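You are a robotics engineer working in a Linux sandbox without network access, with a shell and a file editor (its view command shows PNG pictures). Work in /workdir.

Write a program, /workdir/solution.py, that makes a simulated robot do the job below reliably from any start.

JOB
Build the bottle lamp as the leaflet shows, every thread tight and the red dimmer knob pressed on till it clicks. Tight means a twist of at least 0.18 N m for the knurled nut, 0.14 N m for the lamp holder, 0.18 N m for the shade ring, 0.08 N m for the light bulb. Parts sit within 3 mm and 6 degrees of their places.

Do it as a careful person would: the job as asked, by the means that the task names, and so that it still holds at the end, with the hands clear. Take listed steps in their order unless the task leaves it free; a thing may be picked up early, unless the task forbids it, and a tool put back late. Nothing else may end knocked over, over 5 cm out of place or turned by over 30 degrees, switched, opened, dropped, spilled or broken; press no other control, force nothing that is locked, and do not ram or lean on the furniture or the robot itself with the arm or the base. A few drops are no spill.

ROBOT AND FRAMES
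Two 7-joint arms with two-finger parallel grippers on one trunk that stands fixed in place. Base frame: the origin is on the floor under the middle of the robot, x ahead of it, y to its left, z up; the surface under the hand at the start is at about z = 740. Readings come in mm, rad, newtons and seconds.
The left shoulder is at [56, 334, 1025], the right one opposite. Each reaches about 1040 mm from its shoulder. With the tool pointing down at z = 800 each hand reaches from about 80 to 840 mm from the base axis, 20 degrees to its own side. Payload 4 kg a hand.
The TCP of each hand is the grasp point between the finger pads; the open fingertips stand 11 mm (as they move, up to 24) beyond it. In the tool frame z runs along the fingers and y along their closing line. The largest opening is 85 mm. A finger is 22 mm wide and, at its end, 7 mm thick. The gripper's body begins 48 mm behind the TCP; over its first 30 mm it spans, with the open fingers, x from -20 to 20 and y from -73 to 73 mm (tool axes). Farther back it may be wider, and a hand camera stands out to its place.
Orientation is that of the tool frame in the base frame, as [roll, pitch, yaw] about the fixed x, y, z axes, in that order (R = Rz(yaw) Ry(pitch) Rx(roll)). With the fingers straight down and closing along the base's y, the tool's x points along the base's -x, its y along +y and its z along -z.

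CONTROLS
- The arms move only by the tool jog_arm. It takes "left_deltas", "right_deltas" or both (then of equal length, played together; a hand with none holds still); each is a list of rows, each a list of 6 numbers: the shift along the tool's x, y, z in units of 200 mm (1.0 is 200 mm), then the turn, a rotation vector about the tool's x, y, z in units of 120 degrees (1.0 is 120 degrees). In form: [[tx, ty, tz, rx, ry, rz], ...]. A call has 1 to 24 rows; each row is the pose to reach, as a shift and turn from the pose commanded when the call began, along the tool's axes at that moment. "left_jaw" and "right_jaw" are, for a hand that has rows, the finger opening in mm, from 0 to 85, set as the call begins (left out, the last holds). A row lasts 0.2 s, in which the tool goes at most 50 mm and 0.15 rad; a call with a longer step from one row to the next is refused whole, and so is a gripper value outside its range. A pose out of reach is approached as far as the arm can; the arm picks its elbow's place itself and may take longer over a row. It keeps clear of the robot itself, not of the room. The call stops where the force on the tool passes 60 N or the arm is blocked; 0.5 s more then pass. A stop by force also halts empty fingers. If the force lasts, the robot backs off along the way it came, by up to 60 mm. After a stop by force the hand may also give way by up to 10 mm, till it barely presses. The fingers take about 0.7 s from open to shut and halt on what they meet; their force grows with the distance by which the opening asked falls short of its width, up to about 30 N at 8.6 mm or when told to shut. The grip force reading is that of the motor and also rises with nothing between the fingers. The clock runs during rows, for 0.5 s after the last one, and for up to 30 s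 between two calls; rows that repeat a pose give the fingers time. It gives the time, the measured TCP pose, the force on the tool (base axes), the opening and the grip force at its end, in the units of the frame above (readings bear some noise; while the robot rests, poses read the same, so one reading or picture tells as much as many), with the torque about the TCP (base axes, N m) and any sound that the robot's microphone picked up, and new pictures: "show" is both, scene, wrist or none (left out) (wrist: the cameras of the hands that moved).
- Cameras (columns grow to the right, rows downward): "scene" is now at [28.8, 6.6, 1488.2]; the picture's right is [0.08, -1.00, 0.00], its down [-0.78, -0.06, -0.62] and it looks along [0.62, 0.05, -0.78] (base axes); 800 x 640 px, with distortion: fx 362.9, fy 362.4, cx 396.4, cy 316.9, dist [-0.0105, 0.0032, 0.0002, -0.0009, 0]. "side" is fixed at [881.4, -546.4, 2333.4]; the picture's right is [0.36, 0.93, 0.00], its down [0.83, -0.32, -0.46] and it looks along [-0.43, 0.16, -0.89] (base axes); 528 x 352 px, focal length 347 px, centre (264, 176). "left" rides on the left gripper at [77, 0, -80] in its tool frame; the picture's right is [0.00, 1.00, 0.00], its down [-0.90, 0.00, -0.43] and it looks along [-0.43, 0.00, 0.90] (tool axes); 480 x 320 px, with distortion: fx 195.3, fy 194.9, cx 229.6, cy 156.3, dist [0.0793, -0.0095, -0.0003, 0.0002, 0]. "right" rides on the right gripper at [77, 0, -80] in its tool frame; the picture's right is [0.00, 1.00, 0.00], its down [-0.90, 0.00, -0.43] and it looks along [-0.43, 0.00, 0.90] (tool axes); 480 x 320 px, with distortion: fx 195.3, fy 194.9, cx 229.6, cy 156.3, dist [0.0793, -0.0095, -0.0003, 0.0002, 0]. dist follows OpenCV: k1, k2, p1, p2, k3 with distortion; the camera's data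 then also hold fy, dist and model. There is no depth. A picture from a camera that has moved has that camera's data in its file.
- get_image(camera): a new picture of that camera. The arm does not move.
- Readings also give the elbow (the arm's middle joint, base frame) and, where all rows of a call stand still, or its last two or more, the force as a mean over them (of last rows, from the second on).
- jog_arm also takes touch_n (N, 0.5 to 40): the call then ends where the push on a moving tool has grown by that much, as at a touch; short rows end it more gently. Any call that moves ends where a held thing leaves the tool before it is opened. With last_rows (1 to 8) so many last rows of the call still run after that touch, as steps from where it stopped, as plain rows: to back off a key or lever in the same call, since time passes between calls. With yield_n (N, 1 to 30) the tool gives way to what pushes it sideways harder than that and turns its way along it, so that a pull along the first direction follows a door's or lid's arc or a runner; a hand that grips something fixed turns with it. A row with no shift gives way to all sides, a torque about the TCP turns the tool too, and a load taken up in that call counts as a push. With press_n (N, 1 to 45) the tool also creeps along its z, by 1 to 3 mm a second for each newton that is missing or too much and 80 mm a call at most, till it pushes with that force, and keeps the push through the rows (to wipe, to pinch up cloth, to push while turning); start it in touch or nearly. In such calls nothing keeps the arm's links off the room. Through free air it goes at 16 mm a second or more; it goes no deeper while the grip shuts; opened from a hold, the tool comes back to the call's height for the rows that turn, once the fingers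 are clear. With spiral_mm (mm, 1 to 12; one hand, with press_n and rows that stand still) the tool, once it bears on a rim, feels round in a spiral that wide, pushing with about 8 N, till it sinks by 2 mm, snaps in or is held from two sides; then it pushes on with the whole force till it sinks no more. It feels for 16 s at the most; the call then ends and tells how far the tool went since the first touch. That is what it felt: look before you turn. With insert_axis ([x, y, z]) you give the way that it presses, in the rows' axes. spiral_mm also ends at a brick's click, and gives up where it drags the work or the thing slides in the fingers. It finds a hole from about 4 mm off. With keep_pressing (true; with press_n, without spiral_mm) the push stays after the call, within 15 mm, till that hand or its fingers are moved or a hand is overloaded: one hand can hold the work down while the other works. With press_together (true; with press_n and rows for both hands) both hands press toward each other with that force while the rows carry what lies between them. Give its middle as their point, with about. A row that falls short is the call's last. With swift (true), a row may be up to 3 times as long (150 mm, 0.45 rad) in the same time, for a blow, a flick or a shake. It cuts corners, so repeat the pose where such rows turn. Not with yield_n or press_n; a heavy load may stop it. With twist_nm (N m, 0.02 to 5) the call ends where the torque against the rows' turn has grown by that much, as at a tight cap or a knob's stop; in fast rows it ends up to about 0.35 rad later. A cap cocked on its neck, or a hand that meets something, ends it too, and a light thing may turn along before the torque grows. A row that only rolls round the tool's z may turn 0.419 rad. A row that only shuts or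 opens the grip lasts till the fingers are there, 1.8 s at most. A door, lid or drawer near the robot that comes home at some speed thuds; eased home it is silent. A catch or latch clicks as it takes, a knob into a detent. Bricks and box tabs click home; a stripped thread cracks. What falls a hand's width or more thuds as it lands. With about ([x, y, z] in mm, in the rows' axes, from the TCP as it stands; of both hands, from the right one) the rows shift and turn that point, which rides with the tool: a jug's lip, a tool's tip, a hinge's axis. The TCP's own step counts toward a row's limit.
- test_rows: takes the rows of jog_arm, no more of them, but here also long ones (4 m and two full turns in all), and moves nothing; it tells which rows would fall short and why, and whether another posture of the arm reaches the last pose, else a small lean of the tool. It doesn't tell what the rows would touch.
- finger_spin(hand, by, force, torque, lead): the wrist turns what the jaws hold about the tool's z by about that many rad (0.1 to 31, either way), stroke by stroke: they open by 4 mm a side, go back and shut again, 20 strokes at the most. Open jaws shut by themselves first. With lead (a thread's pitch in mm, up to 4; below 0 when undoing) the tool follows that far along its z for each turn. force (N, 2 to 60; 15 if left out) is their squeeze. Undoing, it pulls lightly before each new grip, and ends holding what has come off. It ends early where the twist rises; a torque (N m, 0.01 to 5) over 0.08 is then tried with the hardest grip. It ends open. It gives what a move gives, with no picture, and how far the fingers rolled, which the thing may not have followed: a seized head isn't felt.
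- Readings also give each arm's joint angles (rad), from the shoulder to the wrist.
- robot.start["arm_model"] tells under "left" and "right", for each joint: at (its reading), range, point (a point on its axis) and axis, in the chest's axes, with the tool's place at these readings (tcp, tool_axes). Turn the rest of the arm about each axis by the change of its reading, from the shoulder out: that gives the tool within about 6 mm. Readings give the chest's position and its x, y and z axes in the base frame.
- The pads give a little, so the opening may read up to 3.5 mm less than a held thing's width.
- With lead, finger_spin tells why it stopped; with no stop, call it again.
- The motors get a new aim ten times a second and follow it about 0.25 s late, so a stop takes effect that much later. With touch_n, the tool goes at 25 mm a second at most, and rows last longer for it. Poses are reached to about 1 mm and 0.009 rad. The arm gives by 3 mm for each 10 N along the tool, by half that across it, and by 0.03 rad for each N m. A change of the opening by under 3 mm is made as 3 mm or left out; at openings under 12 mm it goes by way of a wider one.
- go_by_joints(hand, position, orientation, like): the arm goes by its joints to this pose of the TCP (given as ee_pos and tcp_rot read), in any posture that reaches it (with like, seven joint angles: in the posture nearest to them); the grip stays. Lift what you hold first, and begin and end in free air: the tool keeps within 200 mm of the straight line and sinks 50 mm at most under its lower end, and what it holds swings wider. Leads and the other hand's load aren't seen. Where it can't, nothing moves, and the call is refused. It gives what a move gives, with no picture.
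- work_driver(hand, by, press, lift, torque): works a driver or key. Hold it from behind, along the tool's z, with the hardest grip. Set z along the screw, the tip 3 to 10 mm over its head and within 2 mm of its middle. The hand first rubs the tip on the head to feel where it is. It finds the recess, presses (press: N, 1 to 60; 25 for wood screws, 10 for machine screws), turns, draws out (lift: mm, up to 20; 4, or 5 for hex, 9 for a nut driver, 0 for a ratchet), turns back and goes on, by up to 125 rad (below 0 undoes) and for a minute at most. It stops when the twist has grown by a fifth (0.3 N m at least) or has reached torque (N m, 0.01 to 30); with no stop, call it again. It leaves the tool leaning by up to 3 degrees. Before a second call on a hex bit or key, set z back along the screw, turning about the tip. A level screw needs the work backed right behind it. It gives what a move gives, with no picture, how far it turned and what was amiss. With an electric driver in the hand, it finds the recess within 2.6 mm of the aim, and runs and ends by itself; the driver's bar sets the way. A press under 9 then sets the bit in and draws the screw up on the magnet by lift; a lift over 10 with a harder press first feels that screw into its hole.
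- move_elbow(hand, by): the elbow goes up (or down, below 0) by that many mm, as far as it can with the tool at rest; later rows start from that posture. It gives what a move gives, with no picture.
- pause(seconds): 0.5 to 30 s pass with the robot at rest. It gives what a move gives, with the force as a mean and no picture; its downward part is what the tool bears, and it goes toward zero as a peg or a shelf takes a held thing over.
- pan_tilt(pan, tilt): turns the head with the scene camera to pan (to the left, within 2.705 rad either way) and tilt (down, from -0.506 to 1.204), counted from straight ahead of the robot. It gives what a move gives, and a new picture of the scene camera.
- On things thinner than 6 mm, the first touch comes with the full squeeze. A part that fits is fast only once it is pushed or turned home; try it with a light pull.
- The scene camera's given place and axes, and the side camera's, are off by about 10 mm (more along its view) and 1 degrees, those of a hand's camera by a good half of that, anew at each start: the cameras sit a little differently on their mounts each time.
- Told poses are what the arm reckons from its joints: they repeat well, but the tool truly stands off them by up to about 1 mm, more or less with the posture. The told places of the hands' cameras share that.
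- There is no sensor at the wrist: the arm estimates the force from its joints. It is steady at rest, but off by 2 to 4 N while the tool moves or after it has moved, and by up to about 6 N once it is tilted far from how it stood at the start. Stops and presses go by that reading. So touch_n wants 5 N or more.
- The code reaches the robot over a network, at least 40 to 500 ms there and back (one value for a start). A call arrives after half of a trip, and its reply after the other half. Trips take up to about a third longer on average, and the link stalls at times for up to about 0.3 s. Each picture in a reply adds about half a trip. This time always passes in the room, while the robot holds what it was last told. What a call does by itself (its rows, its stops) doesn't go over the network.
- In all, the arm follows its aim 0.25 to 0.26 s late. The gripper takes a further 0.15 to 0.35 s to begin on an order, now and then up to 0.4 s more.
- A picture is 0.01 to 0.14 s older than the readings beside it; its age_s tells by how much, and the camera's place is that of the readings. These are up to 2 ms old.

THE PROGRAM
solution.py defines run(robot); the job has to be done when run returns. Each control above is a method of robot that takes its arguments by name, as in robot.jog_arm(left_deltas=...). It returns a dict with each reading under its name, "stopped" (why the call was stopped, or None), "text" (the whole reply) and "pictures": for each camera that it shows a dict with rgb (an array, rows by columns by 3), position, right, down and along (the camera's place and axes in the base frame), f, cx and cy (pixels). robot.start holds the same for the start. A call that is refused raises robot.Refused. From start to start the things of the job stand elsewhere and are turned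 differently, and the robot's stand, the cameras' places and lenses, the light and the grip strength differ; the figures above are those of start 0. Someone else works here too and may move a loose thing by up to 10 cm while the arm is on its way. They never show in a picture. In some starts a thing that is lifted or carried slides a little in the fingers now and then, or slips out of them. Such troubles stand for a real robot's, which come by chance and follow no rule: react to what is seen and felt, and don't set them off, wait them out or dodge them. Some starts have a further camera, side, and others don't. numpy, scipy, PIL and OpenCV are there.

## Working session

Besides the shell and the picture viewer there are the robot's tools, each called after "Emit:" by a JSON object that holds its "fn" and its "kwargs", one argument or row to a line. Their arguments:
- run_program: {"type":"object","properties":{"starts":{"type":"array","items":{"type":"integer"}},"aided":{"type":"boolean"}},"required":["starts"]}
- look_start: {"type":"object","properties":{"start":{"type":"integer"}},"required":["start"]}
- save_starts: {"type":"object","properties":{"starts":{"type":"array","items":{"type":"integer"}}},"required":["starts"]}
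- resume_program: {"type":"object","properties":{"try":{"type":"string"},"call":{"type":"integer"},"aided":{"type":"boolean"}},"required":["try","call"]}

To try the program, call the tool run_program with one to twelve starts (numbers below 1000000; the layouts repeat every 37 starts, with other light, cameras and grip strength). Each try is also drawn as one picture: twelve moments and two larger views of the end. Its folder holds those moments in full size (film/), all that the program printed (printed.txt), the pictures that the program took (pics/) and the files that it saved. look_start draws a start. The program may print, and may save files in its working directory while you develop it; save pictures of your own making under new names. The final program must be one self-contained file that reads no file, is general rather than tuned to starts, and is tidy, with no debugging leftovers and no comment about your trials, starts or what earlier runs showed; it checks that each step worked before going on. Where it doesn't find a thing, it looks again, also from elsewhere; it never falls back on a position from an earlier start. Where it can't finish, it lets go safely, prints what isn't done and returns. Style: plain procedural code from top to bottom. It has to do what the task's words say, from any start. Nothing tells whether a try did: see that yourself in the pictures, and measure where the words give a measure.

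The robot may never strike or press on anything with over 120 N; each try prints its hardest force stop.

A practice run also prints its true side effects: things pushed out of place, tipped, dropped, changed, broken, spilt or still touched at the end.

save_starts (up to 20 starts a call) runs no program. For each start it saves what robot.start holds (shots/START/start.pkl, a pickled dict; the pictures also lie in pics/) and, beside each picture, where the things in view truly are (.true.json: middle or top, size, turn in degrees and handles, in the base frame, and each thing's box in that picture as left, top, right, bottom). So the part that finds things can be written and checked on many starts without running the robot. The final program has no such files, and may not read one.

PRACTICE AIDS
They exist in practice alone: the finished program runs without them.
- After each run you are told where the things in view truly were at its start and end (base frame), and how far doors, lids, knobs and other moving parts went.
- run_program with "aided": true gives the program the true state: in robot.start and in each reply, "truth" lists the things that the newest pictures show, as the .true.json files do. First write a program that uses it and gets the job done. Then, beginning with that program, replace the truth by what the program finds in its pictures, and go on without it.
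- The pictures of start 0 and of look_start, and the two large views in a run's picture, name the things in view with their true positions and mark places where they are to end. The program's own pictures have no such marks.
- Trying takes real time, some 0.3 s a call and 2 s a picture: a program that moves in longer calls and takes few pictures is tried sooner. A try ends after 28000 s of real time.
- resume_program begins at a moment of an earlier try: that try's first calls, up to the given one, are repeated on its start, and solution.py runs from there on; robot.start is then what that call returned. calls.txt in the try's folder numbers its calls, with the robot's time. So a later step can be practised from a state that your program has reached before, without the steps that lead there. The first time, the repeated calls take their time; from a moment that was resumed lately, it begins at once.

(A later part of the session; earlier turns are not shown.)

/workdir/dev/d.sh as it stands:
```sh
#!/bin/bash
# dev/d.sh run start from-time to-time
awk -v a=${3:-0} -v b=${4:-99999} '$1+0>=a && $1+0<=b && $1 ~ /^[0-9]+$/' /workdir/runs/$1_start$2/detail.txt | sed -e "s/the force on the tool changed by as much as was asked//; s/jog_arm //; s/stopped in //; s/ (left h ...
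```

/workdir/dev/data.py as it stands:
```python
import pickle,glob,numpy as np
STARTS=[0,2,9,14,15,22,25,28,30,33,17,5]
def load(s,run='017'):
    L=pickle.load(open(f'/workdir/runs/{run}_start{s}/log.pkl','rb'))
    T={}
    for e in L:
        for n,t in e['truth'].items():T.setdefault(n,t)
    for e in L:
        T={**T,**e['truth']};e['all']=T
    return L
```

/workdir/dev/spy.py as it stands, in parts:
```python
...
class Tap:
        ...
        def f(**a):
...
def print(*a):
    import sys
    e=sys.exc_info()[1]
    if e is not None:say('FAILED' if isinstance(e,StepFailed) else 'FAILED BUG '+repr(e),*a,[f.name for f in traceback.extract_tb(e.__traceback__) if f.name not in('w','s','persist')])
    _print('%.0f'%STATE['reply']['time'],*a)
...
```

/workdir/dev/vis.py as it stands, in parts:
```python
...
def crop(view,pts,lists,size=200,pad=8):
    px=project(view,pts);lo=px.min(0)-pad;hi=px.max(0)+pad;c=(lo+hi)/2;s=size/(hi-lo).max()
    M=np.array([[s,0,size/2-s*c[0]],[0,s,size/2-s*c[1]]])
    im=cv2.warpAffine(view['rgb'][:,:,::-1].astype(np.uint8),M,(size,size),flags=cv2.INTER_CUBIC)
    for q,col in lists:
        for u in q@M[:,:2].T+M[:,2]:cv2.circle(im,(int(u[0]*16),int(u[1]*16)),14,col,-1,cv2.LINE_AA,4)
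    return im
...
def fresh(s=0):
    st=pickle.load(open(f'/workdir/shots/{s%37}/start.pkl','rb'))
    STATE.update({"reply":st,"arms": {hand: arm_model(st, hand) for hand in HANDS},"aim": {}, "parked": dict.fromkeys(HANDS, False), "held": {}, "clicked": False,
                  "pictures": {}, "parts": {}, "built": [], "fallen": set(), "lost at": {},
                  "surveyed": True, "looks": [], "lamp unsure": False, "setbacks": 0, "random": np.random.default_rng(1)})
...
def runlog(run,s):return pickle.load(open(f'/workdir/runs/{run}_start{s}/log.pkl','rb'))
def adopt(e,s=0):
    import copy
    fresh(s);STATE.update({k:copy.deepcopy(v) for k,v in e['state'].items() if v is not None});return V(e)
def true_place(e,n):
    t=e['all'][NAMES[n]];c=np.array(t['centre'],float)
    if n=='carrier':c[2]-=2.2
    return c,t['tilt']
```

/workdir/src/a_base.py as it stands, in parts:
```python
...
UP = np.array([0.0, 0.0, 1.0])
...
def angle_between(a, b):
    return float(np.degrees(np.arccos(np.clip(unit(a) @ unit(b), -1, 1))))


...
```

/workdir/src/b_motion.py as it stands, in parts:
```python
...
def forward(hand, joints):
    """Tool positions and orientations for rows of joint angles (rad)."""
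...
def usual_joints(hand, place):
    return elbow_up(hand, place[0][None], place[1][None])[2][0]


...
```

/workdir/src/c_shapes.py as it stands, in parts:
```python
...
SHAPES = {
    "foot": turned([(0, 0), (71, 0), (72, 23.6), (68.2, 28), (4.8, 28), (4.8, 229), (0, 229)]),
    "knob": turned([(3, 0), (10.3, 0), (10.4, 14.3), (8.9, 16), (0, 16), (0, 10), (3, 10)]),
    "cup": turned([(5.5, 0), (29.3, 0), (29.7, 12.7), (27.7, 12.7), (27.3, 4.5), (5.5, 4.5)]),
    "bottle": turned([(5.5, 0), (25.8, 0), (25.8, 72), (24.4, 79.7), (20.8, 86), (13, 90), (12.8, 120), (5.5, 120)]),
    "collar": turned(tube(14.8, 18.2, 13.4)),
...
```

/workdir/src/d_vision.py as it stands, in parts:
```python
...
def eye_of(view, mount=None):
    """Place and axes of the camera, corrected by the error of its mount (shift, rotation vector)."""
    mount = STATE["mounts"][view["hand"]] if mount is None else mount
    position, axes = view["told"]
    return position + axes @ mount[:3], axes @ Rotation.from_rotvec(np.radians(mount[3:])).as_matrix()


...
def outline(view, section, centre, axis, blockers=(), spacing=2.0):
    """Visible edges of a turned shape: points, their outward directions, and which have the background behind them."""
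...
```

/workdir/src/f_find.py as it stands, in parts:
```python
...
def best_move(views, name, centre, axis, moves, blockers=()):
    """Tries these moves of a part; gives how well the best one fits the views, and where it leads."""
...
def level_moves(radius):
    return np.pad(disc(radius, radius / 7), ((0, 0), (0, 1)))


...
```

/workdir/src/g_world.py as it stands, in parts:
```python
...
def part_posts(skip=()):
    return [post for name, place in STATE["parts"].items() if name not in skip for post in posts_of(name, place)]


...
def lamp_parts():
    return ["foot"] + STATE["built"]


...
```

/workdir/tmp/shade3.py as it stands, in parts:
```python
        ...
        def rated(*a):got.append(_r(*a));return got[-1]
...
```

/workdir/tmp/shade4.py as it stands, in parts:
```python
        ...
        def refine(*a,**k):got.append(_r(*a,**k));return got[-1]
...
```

Emit:
{"fn": "run_program", "kwargs": {
  "starts": [2,13,34,35],
  "aided": true
}}

```text
start 2: the program ran to its end; ended at 1603 s after 564 calls; force stops 0; side effects: none; picture: runs/030_start2/film.png
truly, at the start (base frame, mm): lamp foot middle [563.0, 53.0, 863.0], turned 12.0 degrees; brass foot cup middle [475.0, 257.0, 755.0], turned -96.0 degrees; drilled bottle middle [572.0, 232.0, 809.0], turned -90.0 degrees; twine collar middle [450.0, 381.0, 756.0], turned 145.0 degrees; brass neck cap middle [367.0, 390.0, 755.0], turned 71.0 degrees; yellow wooden bead middle [533.0, 324.0, 760.0], turned 51.0 degrees; white spacer middle [354.0, 338.0, 754.0], turned -15.0 degrees; green wooden bead middle [502.0, 460.0, 758.0], turned 80.0 degrees; shade carrier middle [398.0, -259.0, 755.0], turned 144.0 degrees; lamp shade middle [620.0, -312.0, 805.0], turned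 -16.0 degrees; knurled nut middle [380.0, 445.0, 754.0], turned 128.0 degrees; lamp holder middle [530.0, -134.0, 768.0], turned -117.0 degrees; shade ring middle [298.0, 11.0, 754.0], turned -159.0 degrees; light bulb middle [390.0, -70.0, 765.0], turned -114.0 degrees; dimmer knob middle [611.0, -61.0, 757.0], turned -18.0 degrees; lamp project board middle [472.0, 72.0, 752.0], turned -90.0 degrees
truly, at the end (base frame, mm): lamp foot middle [577.0, 60.0, 863.0], turned 29.0 degrees; brass foot cup middle [577.0, 61.0, 783.0], turned 152.0 degrees; drilled bottle middle [424.0, 130.0, 775.0], turned -90.0 degrees; twine collar middle [449.0, 382.0, 756.0], turned 145.0 degrees; brass neck cap middle [366.0, 391.0, 755.0], turned 71.0 degrees; yellow wooden bead middle [532.0, 325.0, 760.0], turned 51.0 degrees; white spacer middle [353.0, 339.0, 754.0], turned -15.0 degrees; green wooden bead middle [501.0, 461.0, 758.0], turned 80.0 degrees; shade carrier middle [398.0, -258.0, 755.0], turned 144.0 degrees; lamp shade middle [621.0, -314.0, 805.0], turned -15.0 degrees; knurled nut middle [379.0, 446.0, 754.0], turned 128.0 degrees; lamp holder middle [532.0, -135.0, 768.0], turned -87.0 degrees; shade ring middle [295.0, 11.0, 753.0], turned -161.0 degrees; light bulb middle [391.0, -70.0, 765.0], turned -90.0 degrees; dimmer knob middle [602.0, 15.0, 785.0], turned 64.0 degrees; checked tea towel middle [661.0, -511.0, 761.0], its own corners [[789.0, -499.0, 742.0], [668.0, -439.0, 742.0], [607.0, -571.0, 741.0], [648.0, -572.0, 742.0]], 17% lying open
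397 bottle: the lamp has been moved
609 bottle: it does not go down to its seat
780 bottle: it does not go down to its seat
972 bottle: it does not go down to its seat
1185 bottle: it does not go down to its seat
1384 bottle: it does not go down to its seat
1563 bottle: it does not go down to its seat
1596 bottle: the fingers did not shut on it
1603 Not done: bottle, collar, cap, yellow bead, spacer, green bead, nut, holder, carrier, ring, bulb, shade
1603 robot time 1603, cpu 65

start 13: the program ran to its end; ended at 1295 s after 587 calls; force stops 0; side effects: none; picture: runs/030_start13/film.png
truly, at the start (base frame, mm): lamp foot middle [537.0, 49.0, 863.0], turned 84.0 degrees; brass foot cup middle [410.0, 365.0, 755.0], turned 8.0 degrees; drilled bottle middle [623.0, 233.0, 809.0], turned 151.0 degrees; twine collar middle [517.0, 211.0, 756.0], turned -177.0 degrees; brass neck cap middle [407.0, 238.0, 755.0], turned -25.0 degrees; yellow wooden bead middle [592.0, 344.0, 760.0], turned -35.0 degrees; white spacer middle [585.0, 399.0, 754.0], turned -8.0 degrees; green wooden bead middle [359.0, 292.0, 758.0], turned 25.0 degrees; shade carrier middle [438.0, -353.0, 755.0], turned 113.0 degrees; lamp shade middle [658.0, -324.0, 807.0], turned 50.0 degrees; knurled nut middle [543.0, 382.0, 754.0], turned 6.0 degrees; lamp holder middle [369.0, -61.0, 768.0], turned -84.0 degrees; shade ring middle [552.0, -178.0, 755.0], turned -90.0 degrees; light bulb middle [481.0, -195.0, 765.0], turned -69.0 degrees; dimmer knob middle [434.0, -63.0, 757.0], turned 94.0 degrees; lamp project board middle [522.0, 22.0, 752.0], turned -90.0 degrees
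truly, at the end (base frame, mm): lamp foot middle [449.0, 54.0, 863.0], turned 95.0 degrees; brass foot cup middle [449.0, 55.0, 783.0], turned -16.0 degrees; drilled bottle middle [449.0, 54.0, 842.0], turned 160.0 degrees; twine collar middle [450.0, 54.0, 881.0], turned 178.0 degrees; brass neck cap middle [449.0, 55.0, 900.0], turned 62.0 degrees; yellow wooden bead middle [449.0, 54.0, 918.0], turned -87.0 degrees; white spacer middle [449.0, 54.0, 934.0], turned -3.0 degrees; green wooden bead middle [449.0, 55.0, 948.0], turned 74.0 degrees; shade carrier middle [438.0, -353.0, 755.0], turned 113.0 degrees; lamp shade middle [658.0, -324.0, 807.0], turned 50.0 degrees; knurled nut middle [449.0, 54.0, 962.0], turned 101.0 degrees; lamp holder middle [369.0, -61.0, 768.0], turned -84.0 degrees; shade ring middle [552.0, -178.0, 755.0], turned -90.0 degrees; light bulb middle [481.0, -195.0, 765.0], turned -69.0 degrees; dimmer knob middle [501.0, 59.0, 785.0], turned 84.0 degrees; lamp project board middle [522.0, 22.0, 752.0], turned -90.0 degrees
1195 nut: the left hand does not get out of the way
1202 nut: the left hand does not get out of the way
1209 nut: the left hand does not get out of the way
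1216 nut: the left hand does not get out of the way
1223 nut: the left hand does not get out of the way
1240 nut: the left hand does not get out of the way
1250 nut: the left hand does not get out of the way
1258 nut: the left hand does not get out of the way
1262 hands: the left hand does not get out of the way
1267 hands: the left hand does not get out of the way
1271 hands: the left hand does not get out of the way
1276 hands: the left hand does not get out of the way
1280 hands: the left hand does not get out of the way
1285 hands: the left hand does not get out of the way
1290 hands: the left hand does not get out of the way
1294 hands: the left hand does not get out of the way
1294 Not done: nut, holder, carrier, ring, bulb, shade
1294 robot time 1294, cpu 67

start 34: the program ran to its end; ended at 1900 s after 838 calls; force stops 0; side effects: none; picture: runs/030_start34/film.png
truly, at the start (base frame, mm): lamp foot middle [687.0, 39.0, 863.0], turned -85.0 degrees; brass foot cup middle [522.0, 201.0, 755.0], turned 85.0 degrees; drilled bottle middle [631.0, 182.0, 809.0], turned -173.0 degrees; twine collar middle [633.0, 314.0, 756.0], turned 103.0 degrees; brass neck cap middle [415.0, 168.0, 755.0], turned -107.0 degrees; yellow wooden bead middle [400.0, 377.0, 760.0], turned -29.0 degrees; white spacer middle [553.0, 377.0, 754.0], turned -113.0 degrees; green wooden bead middle [400.0, 283.0, 758.0], turned -123.0 degrees; shade carrier middle [457.0, -327.0, 755.0], turned 101.0 degrees; lamp shade middle [671.0, -377.0, 807.0], turned -155.0 degrees; knurled nut middle [467.0, 297.0, 754.0], turned -46.0 degrees; lamp holder middle [448.0, -160.0, 768.0], turned -7.0 degrees; shade ring middle [395.0, -15.0, 753.0], turned 100.0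 degrees; light bulb middle [672.0, -140.0, 765.0], turned 170.0 degrees; dimmer knob middle [486.0, -76.0, 757.0], turned 58.0 degrees; lamp project board middle [570.0, 32.0, 752.0], turned -90.0 degrees
truly, at the end (base frame, mm): lamp foot middle [495.0, 24.0, 863.0], turned -122.0 degrees; brass foot cup middle [495.0, 25.0, 783.0], turned 170.0 degrees; drilled bottle middle [495.0, 24.0, 842.0], turned 171.0 degrees; twine collar middle [496.0, 24.0, 881.0], turned 81.0 degrees; brass neck cap middle [495.0, 24.0, 900.0], turned -126.0 degrees; yellow wooden bead middle [495.0, 24.0, 918.0], turned -59.0 degrees; white spacer middle [495.0, 24.0, 934.0], turned -106.0 degrees; green wooden bead middle [495.0, 24.0, 948.0], turned -7.0 degrees; shade carrier middle [495.0, 24.0, 999.0], turned 150.0 degrees; lamp shade middle [496.0, 24.0, 1053.0], turned 152.0 degrees; knurled nut middle [495.0, 24.0, 962.0], turned 97.0 degrees; lamp holder middle [495.0, 24.0, 996.0], turned -77.0 degrees; shade ring middle [495.0, 24.0, 1007.0], turned -63.0 degrees; light bulb middle [495.0, 24.0, 1037.0], turned -71.0 degrees; dimmer knob middle [451.0, 52.0, 785.0], turned -173.0 degrees
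1672 bulb: it is nowhere to be seen
1900 The lamp is built.
1900 robot time 1900, cpu 88

start 35: the program ran to its end; ended at 1274 s after 612 calls; force stops 0; side effects: none; picture: runs/030_start35/film.png
truly, at the start (base frame, mm): lamp foot middle [542.0, 72.0, 863.0], turned -90.0 degrees; brass foot cup middle [594.0, 346.0, 755.0], turned -21.0 degrees; drilled bottle middle [488.0, 433.0, 809.0], turned 6.0 degrees; twine collar middle [497.0, 358.0, 756.0], turned -112.0 degrees; brass neck cap middle [614.0, 433.0, 755.0], turned -138.0 degrees; yellow wooden bead middle [530.0, 493.0, 760.0], turned -167.0 degrees; white spacer middle [381.0, 244.0, 754.0], turned 61.0 degrees; green wooden bead middle [394.0, 336.0, 758.0], turned 23.0 degrees; shade carrier middle [396.0, -324.0, 755.0], turned -88.0 degrees; lamp shade middle [658.0, -275.0, 807.0], turned 139.0 degrees; knurled nut middle [362.0, 383.0, 754.0], turned 30.0 degrees; lamp holder middle [397.0, -132.0, 768.0], turned -37.0 degrees; shade ring middle [384.0, -41.0, 755.0], turned -58.0 degrees; light bulb middle [536.0, -97.0, 765.0], turned 111.0 degrees; dimmer knob middle [433.0, 134.0, 757.0], turned -50.0 degrees; lamp project board middle [522.0, 72.0, 752.0], turned -90.0 degrees
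truly, at the end (base frame, mm): lamp foot middle [454.0, 77.0, 863.0], turned -87.0 degrees; brass foot cup middle [453.0, 77.0, 783.0], turned -177.0 degrees; drilled bottle middle [453.0, 77.0, 842.0], turned -21.0 degrees; twine collar middle [454.0, 76.0, 881.0], turned 30.0 degrees; brass neck cap middle [454.0, 77.0, 900.0], turned -29.0 degrees; yellow wooden bead middle [454.0, 76.0, 918.0], turned -16.0 degrees; white spacer middle [454.0, 77.0, 934.0], turned 74.0 degrees; green wooden bead middle [454.0, 77.0, 948.0], turned 21.0 degrees; shade carrier middle [396.0, -324.0, 755.0], turned -88.0 degrees; lamp shade middle [658.0, -275.0, 807.0], turned 139.0 degrees; knurled nut middle [454.0, 77.0, 962.0], turned 104.0 degrees; lamp holder middle [395.0, -134.0, 768.0], turned -66.0 degrees; shade ring middle [384.0, -41.0, 755.0], turned -58.0 degrees; light bulb middle [534.0, -98.0, 765.0], turned 134.0 degrees; dimmer knob middle [402.0, 74.0, 785.0], turned -106.0 degrees; lamp project board middle [522.0, 72.0, 752.0], turned -90.0 degrees
230 knob: it is no longer where it was
1192 nut: the left hand does not get out of the way
1200 nut: the left hand does not get out of the way
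1212 nut: the left hand does not get out of the way
1215 nut: the rows must be a list of 1 to 24 entries
1224 nut: the left hand does not get out of the way
1232 nut: the left hand does not get out of the way
1235 nut: the rows must be a list of 1 to 24 entries
1242 nut: the left hand does not get out of the way
1246 hands: the left hand does not get out of the way
1250 hands: the left hand does not get out of the way
1254 hands: the left hand does not get out of the way
1258 hands: the left hand does not get out of the way
1262 hands: the left hand does not get out of the way
1266 hands: the left hand does not get out of the way
1270 hands: the left hand does not get out of the way
1274 hands: the left hand does not get out of the way
1274 Not done: nut, holder, carrier, ring, bulb, shade
1274 robot time 1274, cpu 71
```

```bash
cd /workdir && dev/d.sh 030 13 1090 1225 | cut -c1-190 | head -40; echo; dev/d.sh 030 35 1150 1216 | cut -c1-190 | head -24
```

```text
 1106 finger_spin {} ['fingers rolled: 6.248'] [449.6, 54.0, 984.5] F [-0.7, -0.2, 0.8] w 38.8
 1138 finger_spin {} ['fingers rolled: 6.248'] [449.8, 54.0, 982.8] F [-1.9, 1.1, -0.2] w 38.8
 1170 finger_spin {} TWIST ['fingers rolled: 0.192'] [449.8, 53.8, 982.9] F [1.9, 0.7, -1.5] w 38.8
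 1184 screw_down True 
 1191 follow NOTE short left [19.1 85.3 19.6] [0.363, 0.92, -1.272, 1.414, 1.037, 2.047, 3.06] 
 1193 follow NOTE short left [ 35.6 -413.3 -63.1] [0.36, 0.918, -1.272, 1.417, 1.035, 2.046, 3.06] 
 1195 follow NOTE short left [ 43.7 -393.8 -60.2] [0.288, 0.918, -1.325, 1.461, 1.054, 2.049, 3.063] 
 1195 FAILED nut: the left hand does not get out of the way ['fit_part', 'fit_part', 'see_on_lamp', 'look_at', 'travel', 'park']
 1198 follow NOTE short left [-52. 59.6 -40.7] [0.286, 0.908, -1.328, 1.461, 1.049, 2.049, 3.058] 
 1200 follow NOTE short left [ 42. -391.2 -56.8] [0.281, 0.906, -1.33, 1.468, 1.047, 2.047, 3.058] 
 1202 follow NOTE short left [ 45.9 -380.5 -55.6] [0.239, 0.908, -1.361, 1.492, 1.058, 2.047, 3.058] 
 1202 FAILED nut: the left hand does not get out of the way ['fit_part', 'fit_part', 'see_on_lamp', 'look_at', 'travel', 'park']
 1205 follow NOTE short left [-38.9 50.1 -43.2] [0.202, 0.937, -1.428, 1.489, 1.054, 2.051, 3.063] 
 1207 follow NOTE short left [ 43.5 -380.1 -59. ] [0.199, 0.935, -1.428, 1.494, 1.052, 2.049, 3.061] 
 1209 follow NOTE short left [ 46.4 -369.4 -58.2] [0.159, 0.937, -1.459, 1.518, 1.061, 2.049, 3.063] 
 1209 FAILED nut: the left hand does not get out of the way ['fit_part', 'fit_part', 'see_on_lamp', 'look_at', 'travel', 'park']
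 1212 follow NOTE short left [ 28.6 130.3 27.9] [0.161, 0.932, -1.461, 1.515, 1.058, 2.054, 3.065] 
 1214 follow NOTE short left [ 45.2 -368. -55. ] [0.157, 0.93, -1.461, 1.52, 1.056, 2.053, 3.063] 
 1216 follow NOTE short left [ 47.4 -357.4 -53.5] [0.117, 0.93, -1.491, 1.543, 1.061, 2.051, 3.067] 
 1216 FAILED nut: the left hand does not get out of the way ['fit_part', 'fit_part', 'see_on_lamp', 'look_at', 'travel', 'park']
 1218 follow NOTE short left [-47.9 94.6 -35.1] [0.12, 0.923, -1.491, 1.545, 1.059, 2.053, 3.061] 
 1221 follow NOTE short left [ 46.5 -356.7 -51.7] [0.117, 0.923, -1.491, 1.55, 1.059, 2.051, 3.061] 
 1223 follow NOTE short left [ 47.5 -346.5 -49.9] [0.079, 0.925, -1.524, 1.574, 1.065, 2.053, 3.06] 
 1223 FAILED nut: the left hand does not get out of the way ['fit_part', 'fit_part', 'see_on_lamp', 'look_at', 'travel', 'park']

 1166 finger_spin {} TWIST ['fingers rolled: 0.192'] [454.4, 77.5, 983.0] F [-1.1, -0.6, 0.0] w 38.7
 1180 screw_down True 
 1184 NOTE move_elbow left 237.46624521283093
 1186 NOTE move_elbow left 237.72839653043275
 1188 follow NOTE short left [-13.2 -0.3 -17.4] [-0.021, 1.187, -1.988, 1.333, 1.199, 2.047, 3.061] 
 1188 NOTE move_elbow left 237.9969658881946
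 1190 follow NOTE short left [ 86.6 -421.3 -33.2] [-0.031, 1.189, -1.995, 1.346, 1.196, 2.04, 3.061] 
 1190 NOTE move_elbow left 240.37334963768672
 1192 follow NOTE short left [ 88.5 -410.5 -33. ] [-0.059, 1.189, -2.002, 1.36, 1.19, 2.042, 3.07] 
 1192 FAILED nut: the left hand does not get out of the way ['fit_part', 'fit_part', 'see_on_lamp', 'look_at', 'travel', 'park']
 1192 NOTE move_elbow left 242.07427520733472
 1194 NOTE move_elbow left 246.42543680735866
 1196 follow NOTE short left [ 4.4 27.9 -17.9] [-0.054, 1.196, -2.018, 1.375, 1.201, 2.053, 3.06] 
 1196 NOTE move_elbow left 246.65980835355504
 1198 follow NOTE short left [ 85.7 -408.4 -34.4] [-0.065, 1.199, -2.023, 1.386, 1.199, 2.046, 3.063] 
 1198 NOTE move_elbow left 248.45755976956843
 1200 follow NOTE short left [ 86.1 -398.1 -33.7] [-0.091, 1.196, -2.028, 1.408, 1.192, 2.046, 3.063] 
 1200 FAILED nut: the left hand does not get out of the way ['fit_part', 'fit_part', 'see_on_lamp', 'look_at', 'travel', 'park']
 1200 NOTE move_elbow left 249.8863397061125
 1202 look #79 l [ 452. 92. 1044.] [100. -10. -0.] 
 1202 see_lamp err [0.4 0.9 0.5] tilt 0(0) 
 1202 see_on_lamp rise 0.2 nut err [0.4 0.9 0.2] tilt 0(0) true [957.0, 968.0] 
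 1202 NOTE move_elbow left 237.1616273530608
 1206 NOTE move_elbow left 293.85041426545695
```

```bash
cd /workdir && dev/d.sh 030 2 340 680 | cut -c1-170 | head -70
```

```text
 356 look #26 l [401. 62. 800.] [-140. 50. 0.] 
 356 track True cup score 0.46 err [ 0.4 -0.7 0.4] tilt 0(180) !! 
 362 grip True w 59.2 
 366 look #27 l [ 526. 38. 1039.] [-113. 50. 0.] 
 366 see_hold cup moved [-0.1 0.2 -0.1] 0.0 deg err [0.5 0.7 0. ] tilt 0(180) !! | prior err [0.6 0.6 0.1] tilt 0(180) SLID
 366 see_lamp err [0.6 0.5 0.5] tilt 0(0) 
 375 touch row 20 [567.1, 60.9, 797.8] F [2.1, 1.3, 2.2] w 59.2
 380 lower_part True underside 777.1 
 384 look #28 l [583. 171. 895.] [-100. 60. -0.] 
 384 see_lamp err [0.6 1.1 0.5] tilt 0(0) 
 384 see_on_lamp rise -1.2 cup err [0.6 1.1 0.4] tilt 0(180) !! true [777.0, 790.0] 
 384 STEP bottle
 384 NOTE nudging
 386 look #29 l [594. 226. 966.] [-100. 60. 0.] 
 386 inspect foot score 0.52 err [1.2 1.1 0.5] tilt 0(0) 
 386 NOTE way [-50. 0. 0.] [564.2 54.1 863.5]
 397 look #30 r [593. 3. 846.] [-60. -65. -0.] 
 397 FAILED bottle: the lamp has been moved ['fit_part', 'nudge', 'slide_lamp', 'see_lamp']
 406 look #31 r [ 547. -74. 1004.] [-100. -10. 0.] 
 406 inspect foot score 0.60 err [ 0.5 -0.7 0.5] tilt 0(0) 
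 417 look #32 r [495. 77. 939.] [160. -10. 0.] 
 417 find_shaft True 51.1 at -79 -78.0 
 427 look #33 l [602. 285. 953.] [ 60. -10. -0.] 
 427 inspect bottle score 0.73 err [-0.5 0.5 0. ] tilt 0(0) 
 427 plan_grasp plan_placing left merit -0.2 phi 30 tool [-130. 30. 0.] jaw 42 
 436 look #34 l [575. 236. 906.] [-130. 30. -0.] 
 436 track True bottle score 0.82 err [0. 0.6 0. ] tilt 0(0) 
 441 grip True w 25.5 
 445 look #35 l [ 564. 137. 1110.] [-88. 30. -0.] 
 445 see_hold bottle moved [-0.6 -0. -0.5] 0.0 deg err [ 0.2 1.4 -0.3] tilt 0(0) | prior err [ 0.2 0.6 -0.4] tilt 0(0)
 445 see_lamp err [1.3 2.4 0.5] tilt 0(0) !! 
 452 touch row 19 [563.6, 59.6, 907.9] F [-0.1, 1.3, 1.3] w 25.5
 456 touch row 3 [563.5, 59.7, 907.9] F [0.1, 2.3, 1.6] w 25.5
 458 {'press_n': 8.0, 'spiral_mm': 4.0} [' [-1.4, -1.2, -0.1]'] [562.1, 58.3, 907.6] F [1.2, 1.7, 6.4] w 25.5
 475 touch row 2 [562.1, 58.6, 907.6] F [1.8, 0.9, -0.6] w 25.5
 476 {'press_n': 8.0, 'spiral_mm': 4.0} [' [0.9, 0.8, 0.3]'] [563.1, 59.6, 907.9] F [-5.6, -5.7, 6.0] w 25.5
 494 touch row 2 [562.7, 59.1, 907.7] F [0.7, 0.8, 0.1] w 25.5
 495 lower_part False underside 790.1 
 500 look #36 l [ 496. 101. 1111.] [-89. 30. -0.] 
 500 see_hold bottle moved [ 0.4 -0. 0.4] 0.0 deg err [ 0.6 0.9 -0. ] tilt 0(2) | prior err [0.6 1.4 0.1] tilt 0(2)
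 500 see_lamp err [0.3 0.5 0.5] tilt 0(0) 
 508 touch row 19 [562.2, 59.1, 908.3] F [0.3, -0.7, 1.4] w 25.2
 512 touch row 3 [562.2, 59.2, 908.3] F [0.2, -0.7, 1.5] w 25.2
 514 {'press_n': 8.0, 'spiral_mm': 4.0} [' [-0.5, -0.4, -0.2]'] [561.7, 58.8, 908.1] F [1.8, 2.6, 7.0] w 25.2
 531 touch row 2 [561.7, 59.0, 908.1] F [2.8, 3.7, 0.2] w 25.2
 532 {'press_n': 8.0, 'spiral_mm': 4.0} [' [0.0, 0.3, -0.1]'] [561.7, 58.8, 908.1] F [0.5, -3.8, 6.9] w 25.2
 549 touch row 2 [561.4, 58.7, 907.7] F [0.7, 1.8, 1.5] w 25.2
 550 lower_part False underside 789.9 
 555 look #37 l [ 564. 139. 1110.] [-104. 30. -0.] 
 555 see_hold bottle moved [-0.1 0. -0.1] 0.0 deg err [ 0.4 -0.1 -0.2] tilt 0(1) | prior err [ 0.4 -0.2 -0.2] tilt 0(1)
 555 see_lamp err [0.2 0.6 0.5] tilt 0(0) 
 563 touch row 19 [563.6, 57.8, 908.0] F [1.2, 0.0, 1.8] w 25.2
 568 touch row 3 [563.8, 57.9, 908.0] F [1.3, 0.0, 2.1] w 25.2
 569 {'press_n': 8.0, 'spiral_mm': 4.0} [' [-0.8, 2.2, 0.5]'] [562.7, 60.1, 908.4] F [0.6, -7.8, 7.6] w 25.2
 586 touch row 3 [562.8, 59.1, 907.6] F [0.8, 0.8, 0.9] w 25.2
 587 {'press_n': 8.0, 'spiral_mm': 4.0} [' [0.7, 0.6, 0.0]'] [563.6, 59.8, 907.9] F [-3.1, -4.7, 5.6] w 25.2
 605 touch row 3 [563.7, 59.8, 907.9] F [-1.4, 1.8, 0.3] w 25.2
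 606 lower_part False underside 790.3 
 609 FAILED bottle: it does not go down to its seat ['fit_part', 'fit_part', 'put_on']
 613 touch row 9 [385.9, 121.2, 867.1] F [1.1, 1.2, 0.9] w 25.2
 618 set_down left 
 621 look #38 l [325. 97. 954.] [-160. -10. 0.] 
 621 inspect bottle score 0.72 err [1.3 0.6 0. ] tilt 0(0) 
 621 plan_grasp plan_placing left merit 4.2 phi 30 tool [-130. 30. 0.] jaw 42 
 624 look #39 l [386. 122. 904.] [-130. 30. -0.] 
 624 track True bottle score 0.82 err [0.5 0.2 0. ] tilt 0(0) 
 631 grip True w 25.8 
 634 look #40 l [ 564. 138. 1111.] [-103. 30. -0.] 
 634 see_hold bottle moved [-0.7 -0. -0.6] 0.0 deg err [1.2 0.6 0.7] tilt 0(0) | prior err [ 0.9 -0.3 0.6] tilt 0(0)
 634 see_lamp err [1.5 0.8 0.5] tilt 0(0) 
```

```bash
cd /workdir && cat > tmp/fk.py <<'EOF'
exec(open('/workdir/dev/vis.py').read())
def tool_angles(rot):
    a,r,p=Rotation.from_matrix(rot@np.diag([1.,-1,-1])).as_euler('ZXY',degrees=True);return np.array([a,-p,r]).round()
for s,J in ((13,[0.363,0.92,-1.272,1.414,1.037,2.047,3.06]),(35,[-0.021,1.187,-1.988,1.333,1.199,2.047,3.061])):
    fresh(s);p,r=forward('left',np.array([J]));print(p[0].round(),tool_angles(r[0]),usual_joints('left',(p[0],r[0])))
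    L=runlog('030',s)
    for k,e in enumerate(L):
        if e['step']=='nut':print(k,e['ctx'][-1],e['cam'],e['pose'][0].round(),tool_angles(e['pose'][1]),usual_joints(e['cam'],e['pose']))
for run in ('021','022'):
  for d in sorted(glob.glob('/workdir/runs/%s*'%run))[:5]:
    s=int(d.split('_start')[1]);L=runlog(run,s);fresh(s)
    print(s,' | '.join('%s %s %.1f>%s %s %.1f'%(e['cam'][0],tool_angles(e['pose'][1])[0],usual_joints(e['cam'],e['pose'])[6],f['cam'][0],tool_angles(f['pose'][1])[:2],usual_joints(f['cam'],f['pose'])[6]) for e,f in zip(L,L[1:]) if e['ctx'][-1:]==['screw_down']))
EOF
python3 tmp/fk.py; dev/d.sh 030 35 980 1170 | cut -c1-150
```

```text
[405.  86. 997.] [ 89.  35. -12.] [ 0.96  0.57  0.    1.44  0.48  1.56 -2.7 ]
70 look_at left [556. 393. 837.] [ 40. -10.   0.] [-0.18  0.77  0.    1.42 -0.1   1.11 -0.47]
71 pick left [543. 384. 805.] [-100.   20.    1.] [-0.31  0.8   0.    1.56 -0.38  0.98  2.3 ]
72 line_up left [ 424.   68. 1019.] [10. 20.  0.] [ 0.83  0.23  0.    1.74  0.35  1.01 -1.17]
73 look_at left [ 454.   70. 1045.] [ 80. -10.  -0.] [ 0.47  0.35  0.    1.44 -0.18  1.29 -1.82]
74 screw_down left [ 449.   53. 1021.] [-30.  -0.   0.] [ 0.62  0.43  0.    1.39  0.01  1.32 -0.1 ]
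75 look_at left [ 443.   67. 1045.] [120. -10.   0.] [ 0.54  0.27  0.    1.56 -0.09  1.16 -2.62]
[ 457.   76. 1027.] [99.  1.  3.] [ 0.55  0.44  0.    1.36 -0.03  1.39 -2.27]
74 look_at left [378. 384. 837.] [  0. -10.   0.] [-0.14  0.48  0.    2.04  0.04  0.79  0.1 ]
75 pick left [364. 384. 806.] [ 10. -20.  -0.] [-0.18  0.63  0.    1.96 -0.    0.9   0.01]
76 line_up left [ 485.   79. 1019.] [100. -20.  -0.] [ 0.34  0.33  0.    1.61 -0.36  1.05 -1.94]
77 look_at left [ 453.   92. 1045.] [100. -10.  -0.] [ 0.45  0.29  0.    1.53 -0.15  1.22 -2.15]
78 screw_down left [ 455.   77. 1021.] [-30.  -0.  -0.] [ 0.57  0.41  0.    1.42 -0.01  1.32 -0.04]
79 look_at left [ 452.   92. 1044.] [100. -10.  -0.] [ 0.45  0.29  0.    1.54 -0.15  1.21 -2.15]
12 l -30.0 0.1>l [-120.  -10.] 1.6 | l -30.0 0.1>l [-80.  80.] 2.5 | l -30.0 0.1>l [-80.  80.] 2.4 | l -30.0 0.1>l [-80.  80.] 2.4
14 l -30.0 -0.1>l [-160.  -10.] 2.1 | l -30.0 -0.0>l [ 60. -10.] -1.5 | l -30.0 -0.1>l [-40.  10.] 0.1 | l -30.0 -0.1>l [180. -10.] 2.5 | r 30.0 -0.1>r [-40.  45.] -1.8 | l -30.0 -0.0>l [-80.  80.] 2.5
15 l -15.0 -0.1>l [ 60. -10.] -1.3 | l -15.0 -0.1>l [-160.  -10.] 2.3 | l -15.0 -0.1>l [-80.  80.] 2.4 | l -15.0 -0.1>l [-80.  80.] 2.3
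17 
19 l -30.0 0.0>l [-161.  -10.] 2.2 | l -30.0 0.0>l [-120.  -10.] 1.5 | l -30.0 0.0>l [ 80. -10.] -1.8 | l -30.0 0.0>l [-160.  -10.] 2.2
11 l -30.0 -0.1>l [-100.   80.] 2.4 | r 30.0 -0.0>r [140. -10.] 1.8 | r 30.0 0.0>r [-80. -10.] -1.8 | r 30.0 -0.0>r [160. -10.] 2.2
13 
16 r 30.0 -0.0>r [-60. -10.] -1.5 | r 30.0 -0.0>r [140. -10.] 1.8 | r 30.0 -0.0>r [-80. -10.] -1.8 | r 30.0 -0.0>r [80. 80.] 2.5
18 r 45.0 0.1>r [120. -10.] 1.3 | r 45.0 0.1>l [-100.   80.] 2.5 | r 45.0 0.1>r [40. 10.] -0.0 | l -30.0 -0.1>l [-160.  -10.] 2.1
2 
 1002 finger_spin {} ['fingers rolled: 6.248'] [454.7, 77.3, 988.8] F [-1.1, -0.7, -0.4] w 39.0
 1036 finger_spin {} ['fingers rolled: 6.248'] [454.8, 77.2, 986.6] F [-1.0, -2.1, 0.9] w 40.0
 1068 finger_spin {} ['fingers rolled: 6.248'] [454.3, 77.5, 983.9] F [-0.8, -0.6, -1.9] w 38.7
 1101 finger_spin {} ['fingers rolled: 6.248'] [454.6, 77.3, 984.9] F [-1.8, 0.7, -0.1] w 38.7
 1133 finger_spin {} ['fingers rolled: 6.248'] [454.6, 77.4, 983.0] F [-2.2, -0.5, -0.5] w 38.7
 1166 finger_spin {} TWIST ['fingers rolled: 0.192'] [454.4, 77.5, 983.0] F [-1.1, -0.6, 0.0] w 38.7
```

```bash
cd /workdir && for s in 2 13 34 35; do echo == $s; grep -h "flip\|nudg\|way\|inspect \(knob\|cup\|cap\|carrier\|foot\)\|pass_over\|set_down\|slide_lamp\|FAILED\|plan_passing\|plan_setting\|thud\|hunt" runs/030_start$s/detail.txt | grep -v "out of the way\|down to its seat" | sed "s/  */ /g; s/score //; s/err //; s/NOTE //; s/inspect/i/; s/plan_grasp//;s/ \[.fit_part.*//" | cut -c1-80 | awk '$1<600 || '$s'!=2' | tr '\n' ';' | cut -c1-3000; echo; done
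```

```text
== 2
 77 i foot 0.83 [ 0.7 -0.3 0.5] tilt 0(0) ; 82 flipping; 85 i knob 0.92 [ 0.2 -0.2 0. ] tilt 0(0) ; 119 pass_over right ; 137 set_down left ; 137 flipped; 139 i knob 0.83 [0.5 0.2 0. ] tilt 180(180) ; 139  plan_passing right merit -25.2 phi 180 tool [-70. -0. 0.] jaw 37 ; 183 pass_over right ; 199 set_down left ; 209 i knob 0.92 [ 0.6 -0.2 0. ] tilt 0(0) ; 278 flipping; 290 i cup 0.75 [0.1 0.1 0.4] tilt 0(0) ; 317 pass_over left ; 335 set_down right ; 335 flipped; 339 i cup 0.45 [ 0.3 -0.9 0.4] tilt 0(180) !! ; 384 nudging; 386 i foot 0.52 [1.2 1.1 0.5] tilt 0(0) ; 386 way [-50. 0. 0.] [564.2 54.1 863.5]; 397 FAILED bottle: the lamp has been moved; 406 i foot 0.60 [ 0.5 -0.7 0.5] tilt 0(0) ;

== 13
 84 i foot 0.81 [ 0. -0.8 0.5] tilt 0(0) ; 89 flipping; 92 i knob 0.90 [-0.1 -0.1 0. ] tilt 0(0) ; 150 pass_over left ; 171 set_down right ; 171 flipped; 176 i knob 0.83 [-0.2 -0.2 0. ] tilt 180(180) ; 176  plan_passing right merit -25.8 phi 180 tool [-80. -0. 0.] jaw 37 ; 209 pass_over right ; 229 set_down left ; 234 i knob 0.92 [-0.3 -1.2 0. ] tilt 0(0) ; 287 flipping; 293 i cup 0.78 [0.5 0. 0.4] tilt 0(0) ; 339 pass_over left ; 365 set_down right ; 365 flipped; 367 i cup 0.72 [-0.7 0.2 0.4] tilt 180(180) ; 367  plan_passing right merit -25.0 phi 180 tool [100. -0. 0.] jaw 75 ; 404 pass_over right ; 420 set_down left ; 422 i cup 0.78 [ 0. -0.8 0.4] tilt 0(0) ; 478 nudging; 481 i foot 0.61 [ 0. -0.9 0.5] tilt 0(0) ; 481 way [-50. 0. 0.] [537. 48.1 863.5]; 505 slide_lamp ; 509 i foot 0.59 [0.3 0.9 0.5] tilt 0(0) ; 592 flipping; 599 i cap 0.83 [0.5 0.1 0.5] tilt 0(0) ; 640 pass_over left ; 659 set_down right ; 659 flipped; 661 i cap 0.82 [ 0.4 -0.1 0.5] tilt 180(180) ; 661  plan_passing right merit -24.6 phi 180 tool [-170. -0. 0.] jaw 50 ; 707 pass_over right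 ; 726 set_down left ; 734 i cap 0.80 [-0. -0.2 0.5] tilt 0(0) ; 824 nudging; 826 i foot 0.41 [ 1. -0.4 0.5] tilt 0(0) ; 826 way [-50. 0. 0.] [495. 50.6 863.5]; 847 slide_lamp ; 851 i foot 0.42 [0.2 0.1 0.5] tilt 0(0) ;

== 34
 75 i foot 0.80 [ 0.5 -0.6 0.5] tilt 0(0) ; 75  plan_setting left merit -4.1 phi 30 tool [-90. 30. 0.] jaw 26 ; 103 set_down left ; 105 i foot 0.78 [ 0.6 -0.4 0.5] tilt 0(0) ; 111 flipping; 113 i knob 0.88 [-0. 0. 0.] tilt 0(0) ; 153 pass_over right ; 168 set_down left ; 168 flipped; 173 i knob 0.85 [0.3 0.9 0. ] tilt 180(180) ; 173  plan_passing right merit -26.2 phi 180 tool [40. -0. 0.] jaw 37 ; 217 pass_over right ; 234 set_down left ; 240 i knob 0.90 [0.6 0. 0. ] tilt 0(0) ; 290 flipping; 293 i cup 0.68 [0. 0.4 0.4] tilt 0(0) ; 333 pass_over left ; 350 set_down right ; 350 flipped; 352 i cup 0.70 [-0.1 -2.5 0.4] tilt 180(180) !! ; 352  plan_passing right merit -22.7 phi 180 tool [-80. -0. 0.] jaw 75 ; 384 pass_over right ; 406 set_down left ; 414 i cup 0.71 [-0.6 0.3 0.4] tilt 0(0) ; 454 nudging; 456 i foot 0.57 [ 0.6 -0.4 0.5] tilt 0(0) ; 456 way [-46.2 19.1 0. ] [522.6 47.6 863.5]; 477 slide_lamp ; 481 i foot 0.60 [-0.3 0.3 0.5] tilt 0(0) ; 551 flipping; 562 i cap 0.83 [-0.1 0.8 0.5] tilt 0(0) ; 587 pass_over left ; 603 set_down right ; 603 flipped; 606 i cap 0.88 [ 0.6 -1.1 0.5] tilt 180(180) ; 606  plan_passing right merit -19.7 phi 180 tool [-80. -0. 0.] jaw 50 ; 638 pass_over right ; 654 set_down left ; 656 i cap 0.78 [ 0.1 -0.5 0.5] tilt 0(0) ; 719 nudging; 721 i foot 0.43 [-0. -0.7 0.5] tilt 0(0) ; 721 way [ 19.1 -46.2 0. ] [480. 65.3 863.5]; 741 slide_lamp ; 743 i foot 0.40 [0.5 0.9 0.5] tilt 0(0) ; 1252 flipping; 1260 i carrier 0.82 [ 0.7 -0. 0.6] tilt 0(0) ; 1292 pass_over right ; 1313 set_down left ; 1313 flipped; 1315 i carrier 0.76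 [-0.2 -0.4 4.8] tilt 180(180) !! ; 1315  plan_passing left merit -21.1 phi 180 tool [124. -0. 0.] jaw 58 ; 1361 pass_over left ; 1378 set_down right ; 1380 i carrier 0.70 [ 0.5 -0.4 0.6] tilt 0(0) ; 1589 nudging; 1591 i foot 0.40 [ 0.5 -0.9 0.5] tilt 0(0) ; 1605 i foot 0.37 [ 1. -0.3 0.5] tilt 0(0) ; 1672 FAILED bulb: it is nowhere to be seen; 1677 i foot 0.37 [ 1. -0.3 0.5] tilt 0(0) ; 1685 i foot 0.38 [0.1 0.8 0.5] tilt 0(0) ; 1685 hunt foot ;

== 35
 81 i foot 0.82 [ 0.6 -1.1 0.5] tilt 0(0) ; 86 flipping; 92 i knob 0.91 [0.7 1. 0. ] tilt 0(0) ; 140 pass_over left ; 156 set_down right ; 156 flipped; 162 i knob 0.89 [ 0.4 -0.8 0. ] tilt 180(180) ; 162  plan_passing right merit -27.8 phi 180 tool [-90. -0. 0.] jaw 37 ; 196 pass_over right ; 212 set_down left ; 216 i knob 0.89 [1. 1. 0.] tilt 0(0) ; 230 FAILED knob: it is no longer where it was; 235 i knob none ; 245 i knob 0.91 [ 0.5 -0.1 0. ] tilt 0(0) ; 245 hunt knob ; 309 flipping; 316 i cup 0.76 [0.6 1.4 0.4] tilt 0(0) ; 355 pass_over left ; 371 set_down right ; 371 flipped; 375 i cup 0.72 [ 0.4 -0.1 0.4] tilt 180(180) ; 375  plan_passing right merit -25.1 phi 180 tool [-50. -0. 0.] jaw 75 ; 407 pass_over right ; 430 set_down left ; 432 i cup 0.80 [1.6 1.3 0.4] tilt 0(0) ; 492 nudging; 494 i foot 0.61 [1.3 0.5 0.5] tilt 0(0) ; 494 way [-50. 0. 0.] [543.3 72.5 863.5]; 516 slide_lamp ; 519 i foot 0.61 [1.5 1.5 0.5] tilt 0(0) ; 614 flipping; 621 i cap 0.84 [2.2 3.5 0.5] tilt 0(0) !! ; 660 pass_over left ; 677 set_down right ; 677 flipped; 679 i cap 0.88 [ 1. -0.5 0.5] tilt 180(180) ; 679  plan_passing right merit -25.2 phi 180 tool [-90. -0. 0.] jaw 50 ; 717 pass_over right ; 734 set_down left ; 738 i cap 0.75 [ 0.7 -0. 0.5] tilt 0(0) ; 834 nudging; 838 i foot 0.42 [ 1.3 -0.7 0.5] tilt 0(0) ; 838 way [-50. 0. 0.] [498.3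 74.3 863.5]; 858 slide_lamp ; 860 i foot 0.44 [0.9 0.5 0.5] tilt 0(0) ; 1215 FAILED BUG Refused('the rows must be a list of 1 to 24 entries') nut: the ; 1235 FAILED BUG Refused('the rows must be a list of 1 to 24 entries') nut: the ;
```

```bash
cd /workdir && cat > tmp/cup.py <<'EOF'
exec(open('/workdir/dev/vis.py').read())
ims=[]
for s in (2,13,34,35):
    L=runlog('030',s)
    for k,e in enumerate(L):
        if e['step']!='cup' or e['ctx'][-1:] not in(['look_at'],['pick']):continue
        v=adopt(e,s);c,t=true_place(e,'cup')
        if c[2]>800:continue
        bl=part_posts(['cup']+(lamp_parts() if 'see_on_lamp' in e['ctx'] else []));line=''
        for ax in (UP,-UP):
            cc=refine([v],SHAPES['cup'],best_move([v],'cup',c,ax,level_moves(5.0),bl)[1],ax,(3,3,0),blockers=bl)[0];r=rated([v],'cup',cc,ax,bl);line+=' | %.2f e%.2f m%.2f'%(r['score'],r['edges'],r['merit'])
        print(s,k,e['ctx'][-2],'true',t,line,'slant %.0f'%angle_between(eye_of(v)[0]-c,UP),'d %.0f'%np.linalg.norm(eye_of(v)[0]-c))
        if s==2 or t==180 and 'inspect' in e['ctx']:
            p=outline(v,SHAPES['cup'],c,UP)[0];ims.append(crop(v,p,[],160))
cv2.imwrite('/workdir/tmp/o.png',np.hstack(ims))
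EOF
export OMP_NUM_THREADS=1 OPENBLAS_NUM_THREADS=1; python3 tmp/cup.py
```

```text
2 22 inspect true 0  | 0.75 e0.74 m0.99 | 0.51 e0.52 m0.43 slant 36 d 213Traceback (most recent call last):
  File "/workdir/tmp/cup.py", line 12, in <module>
    print(s,k,e['ctx'][-2],'true',t,line,'slant %.0f'%angle_between(eye_of(v)[0]-c,UP),'d %.0f'%np.linalg.norm(eye_of(v)[0]-c))
              ~~~~~~~~^^^^
IndexError: list index out of range
```

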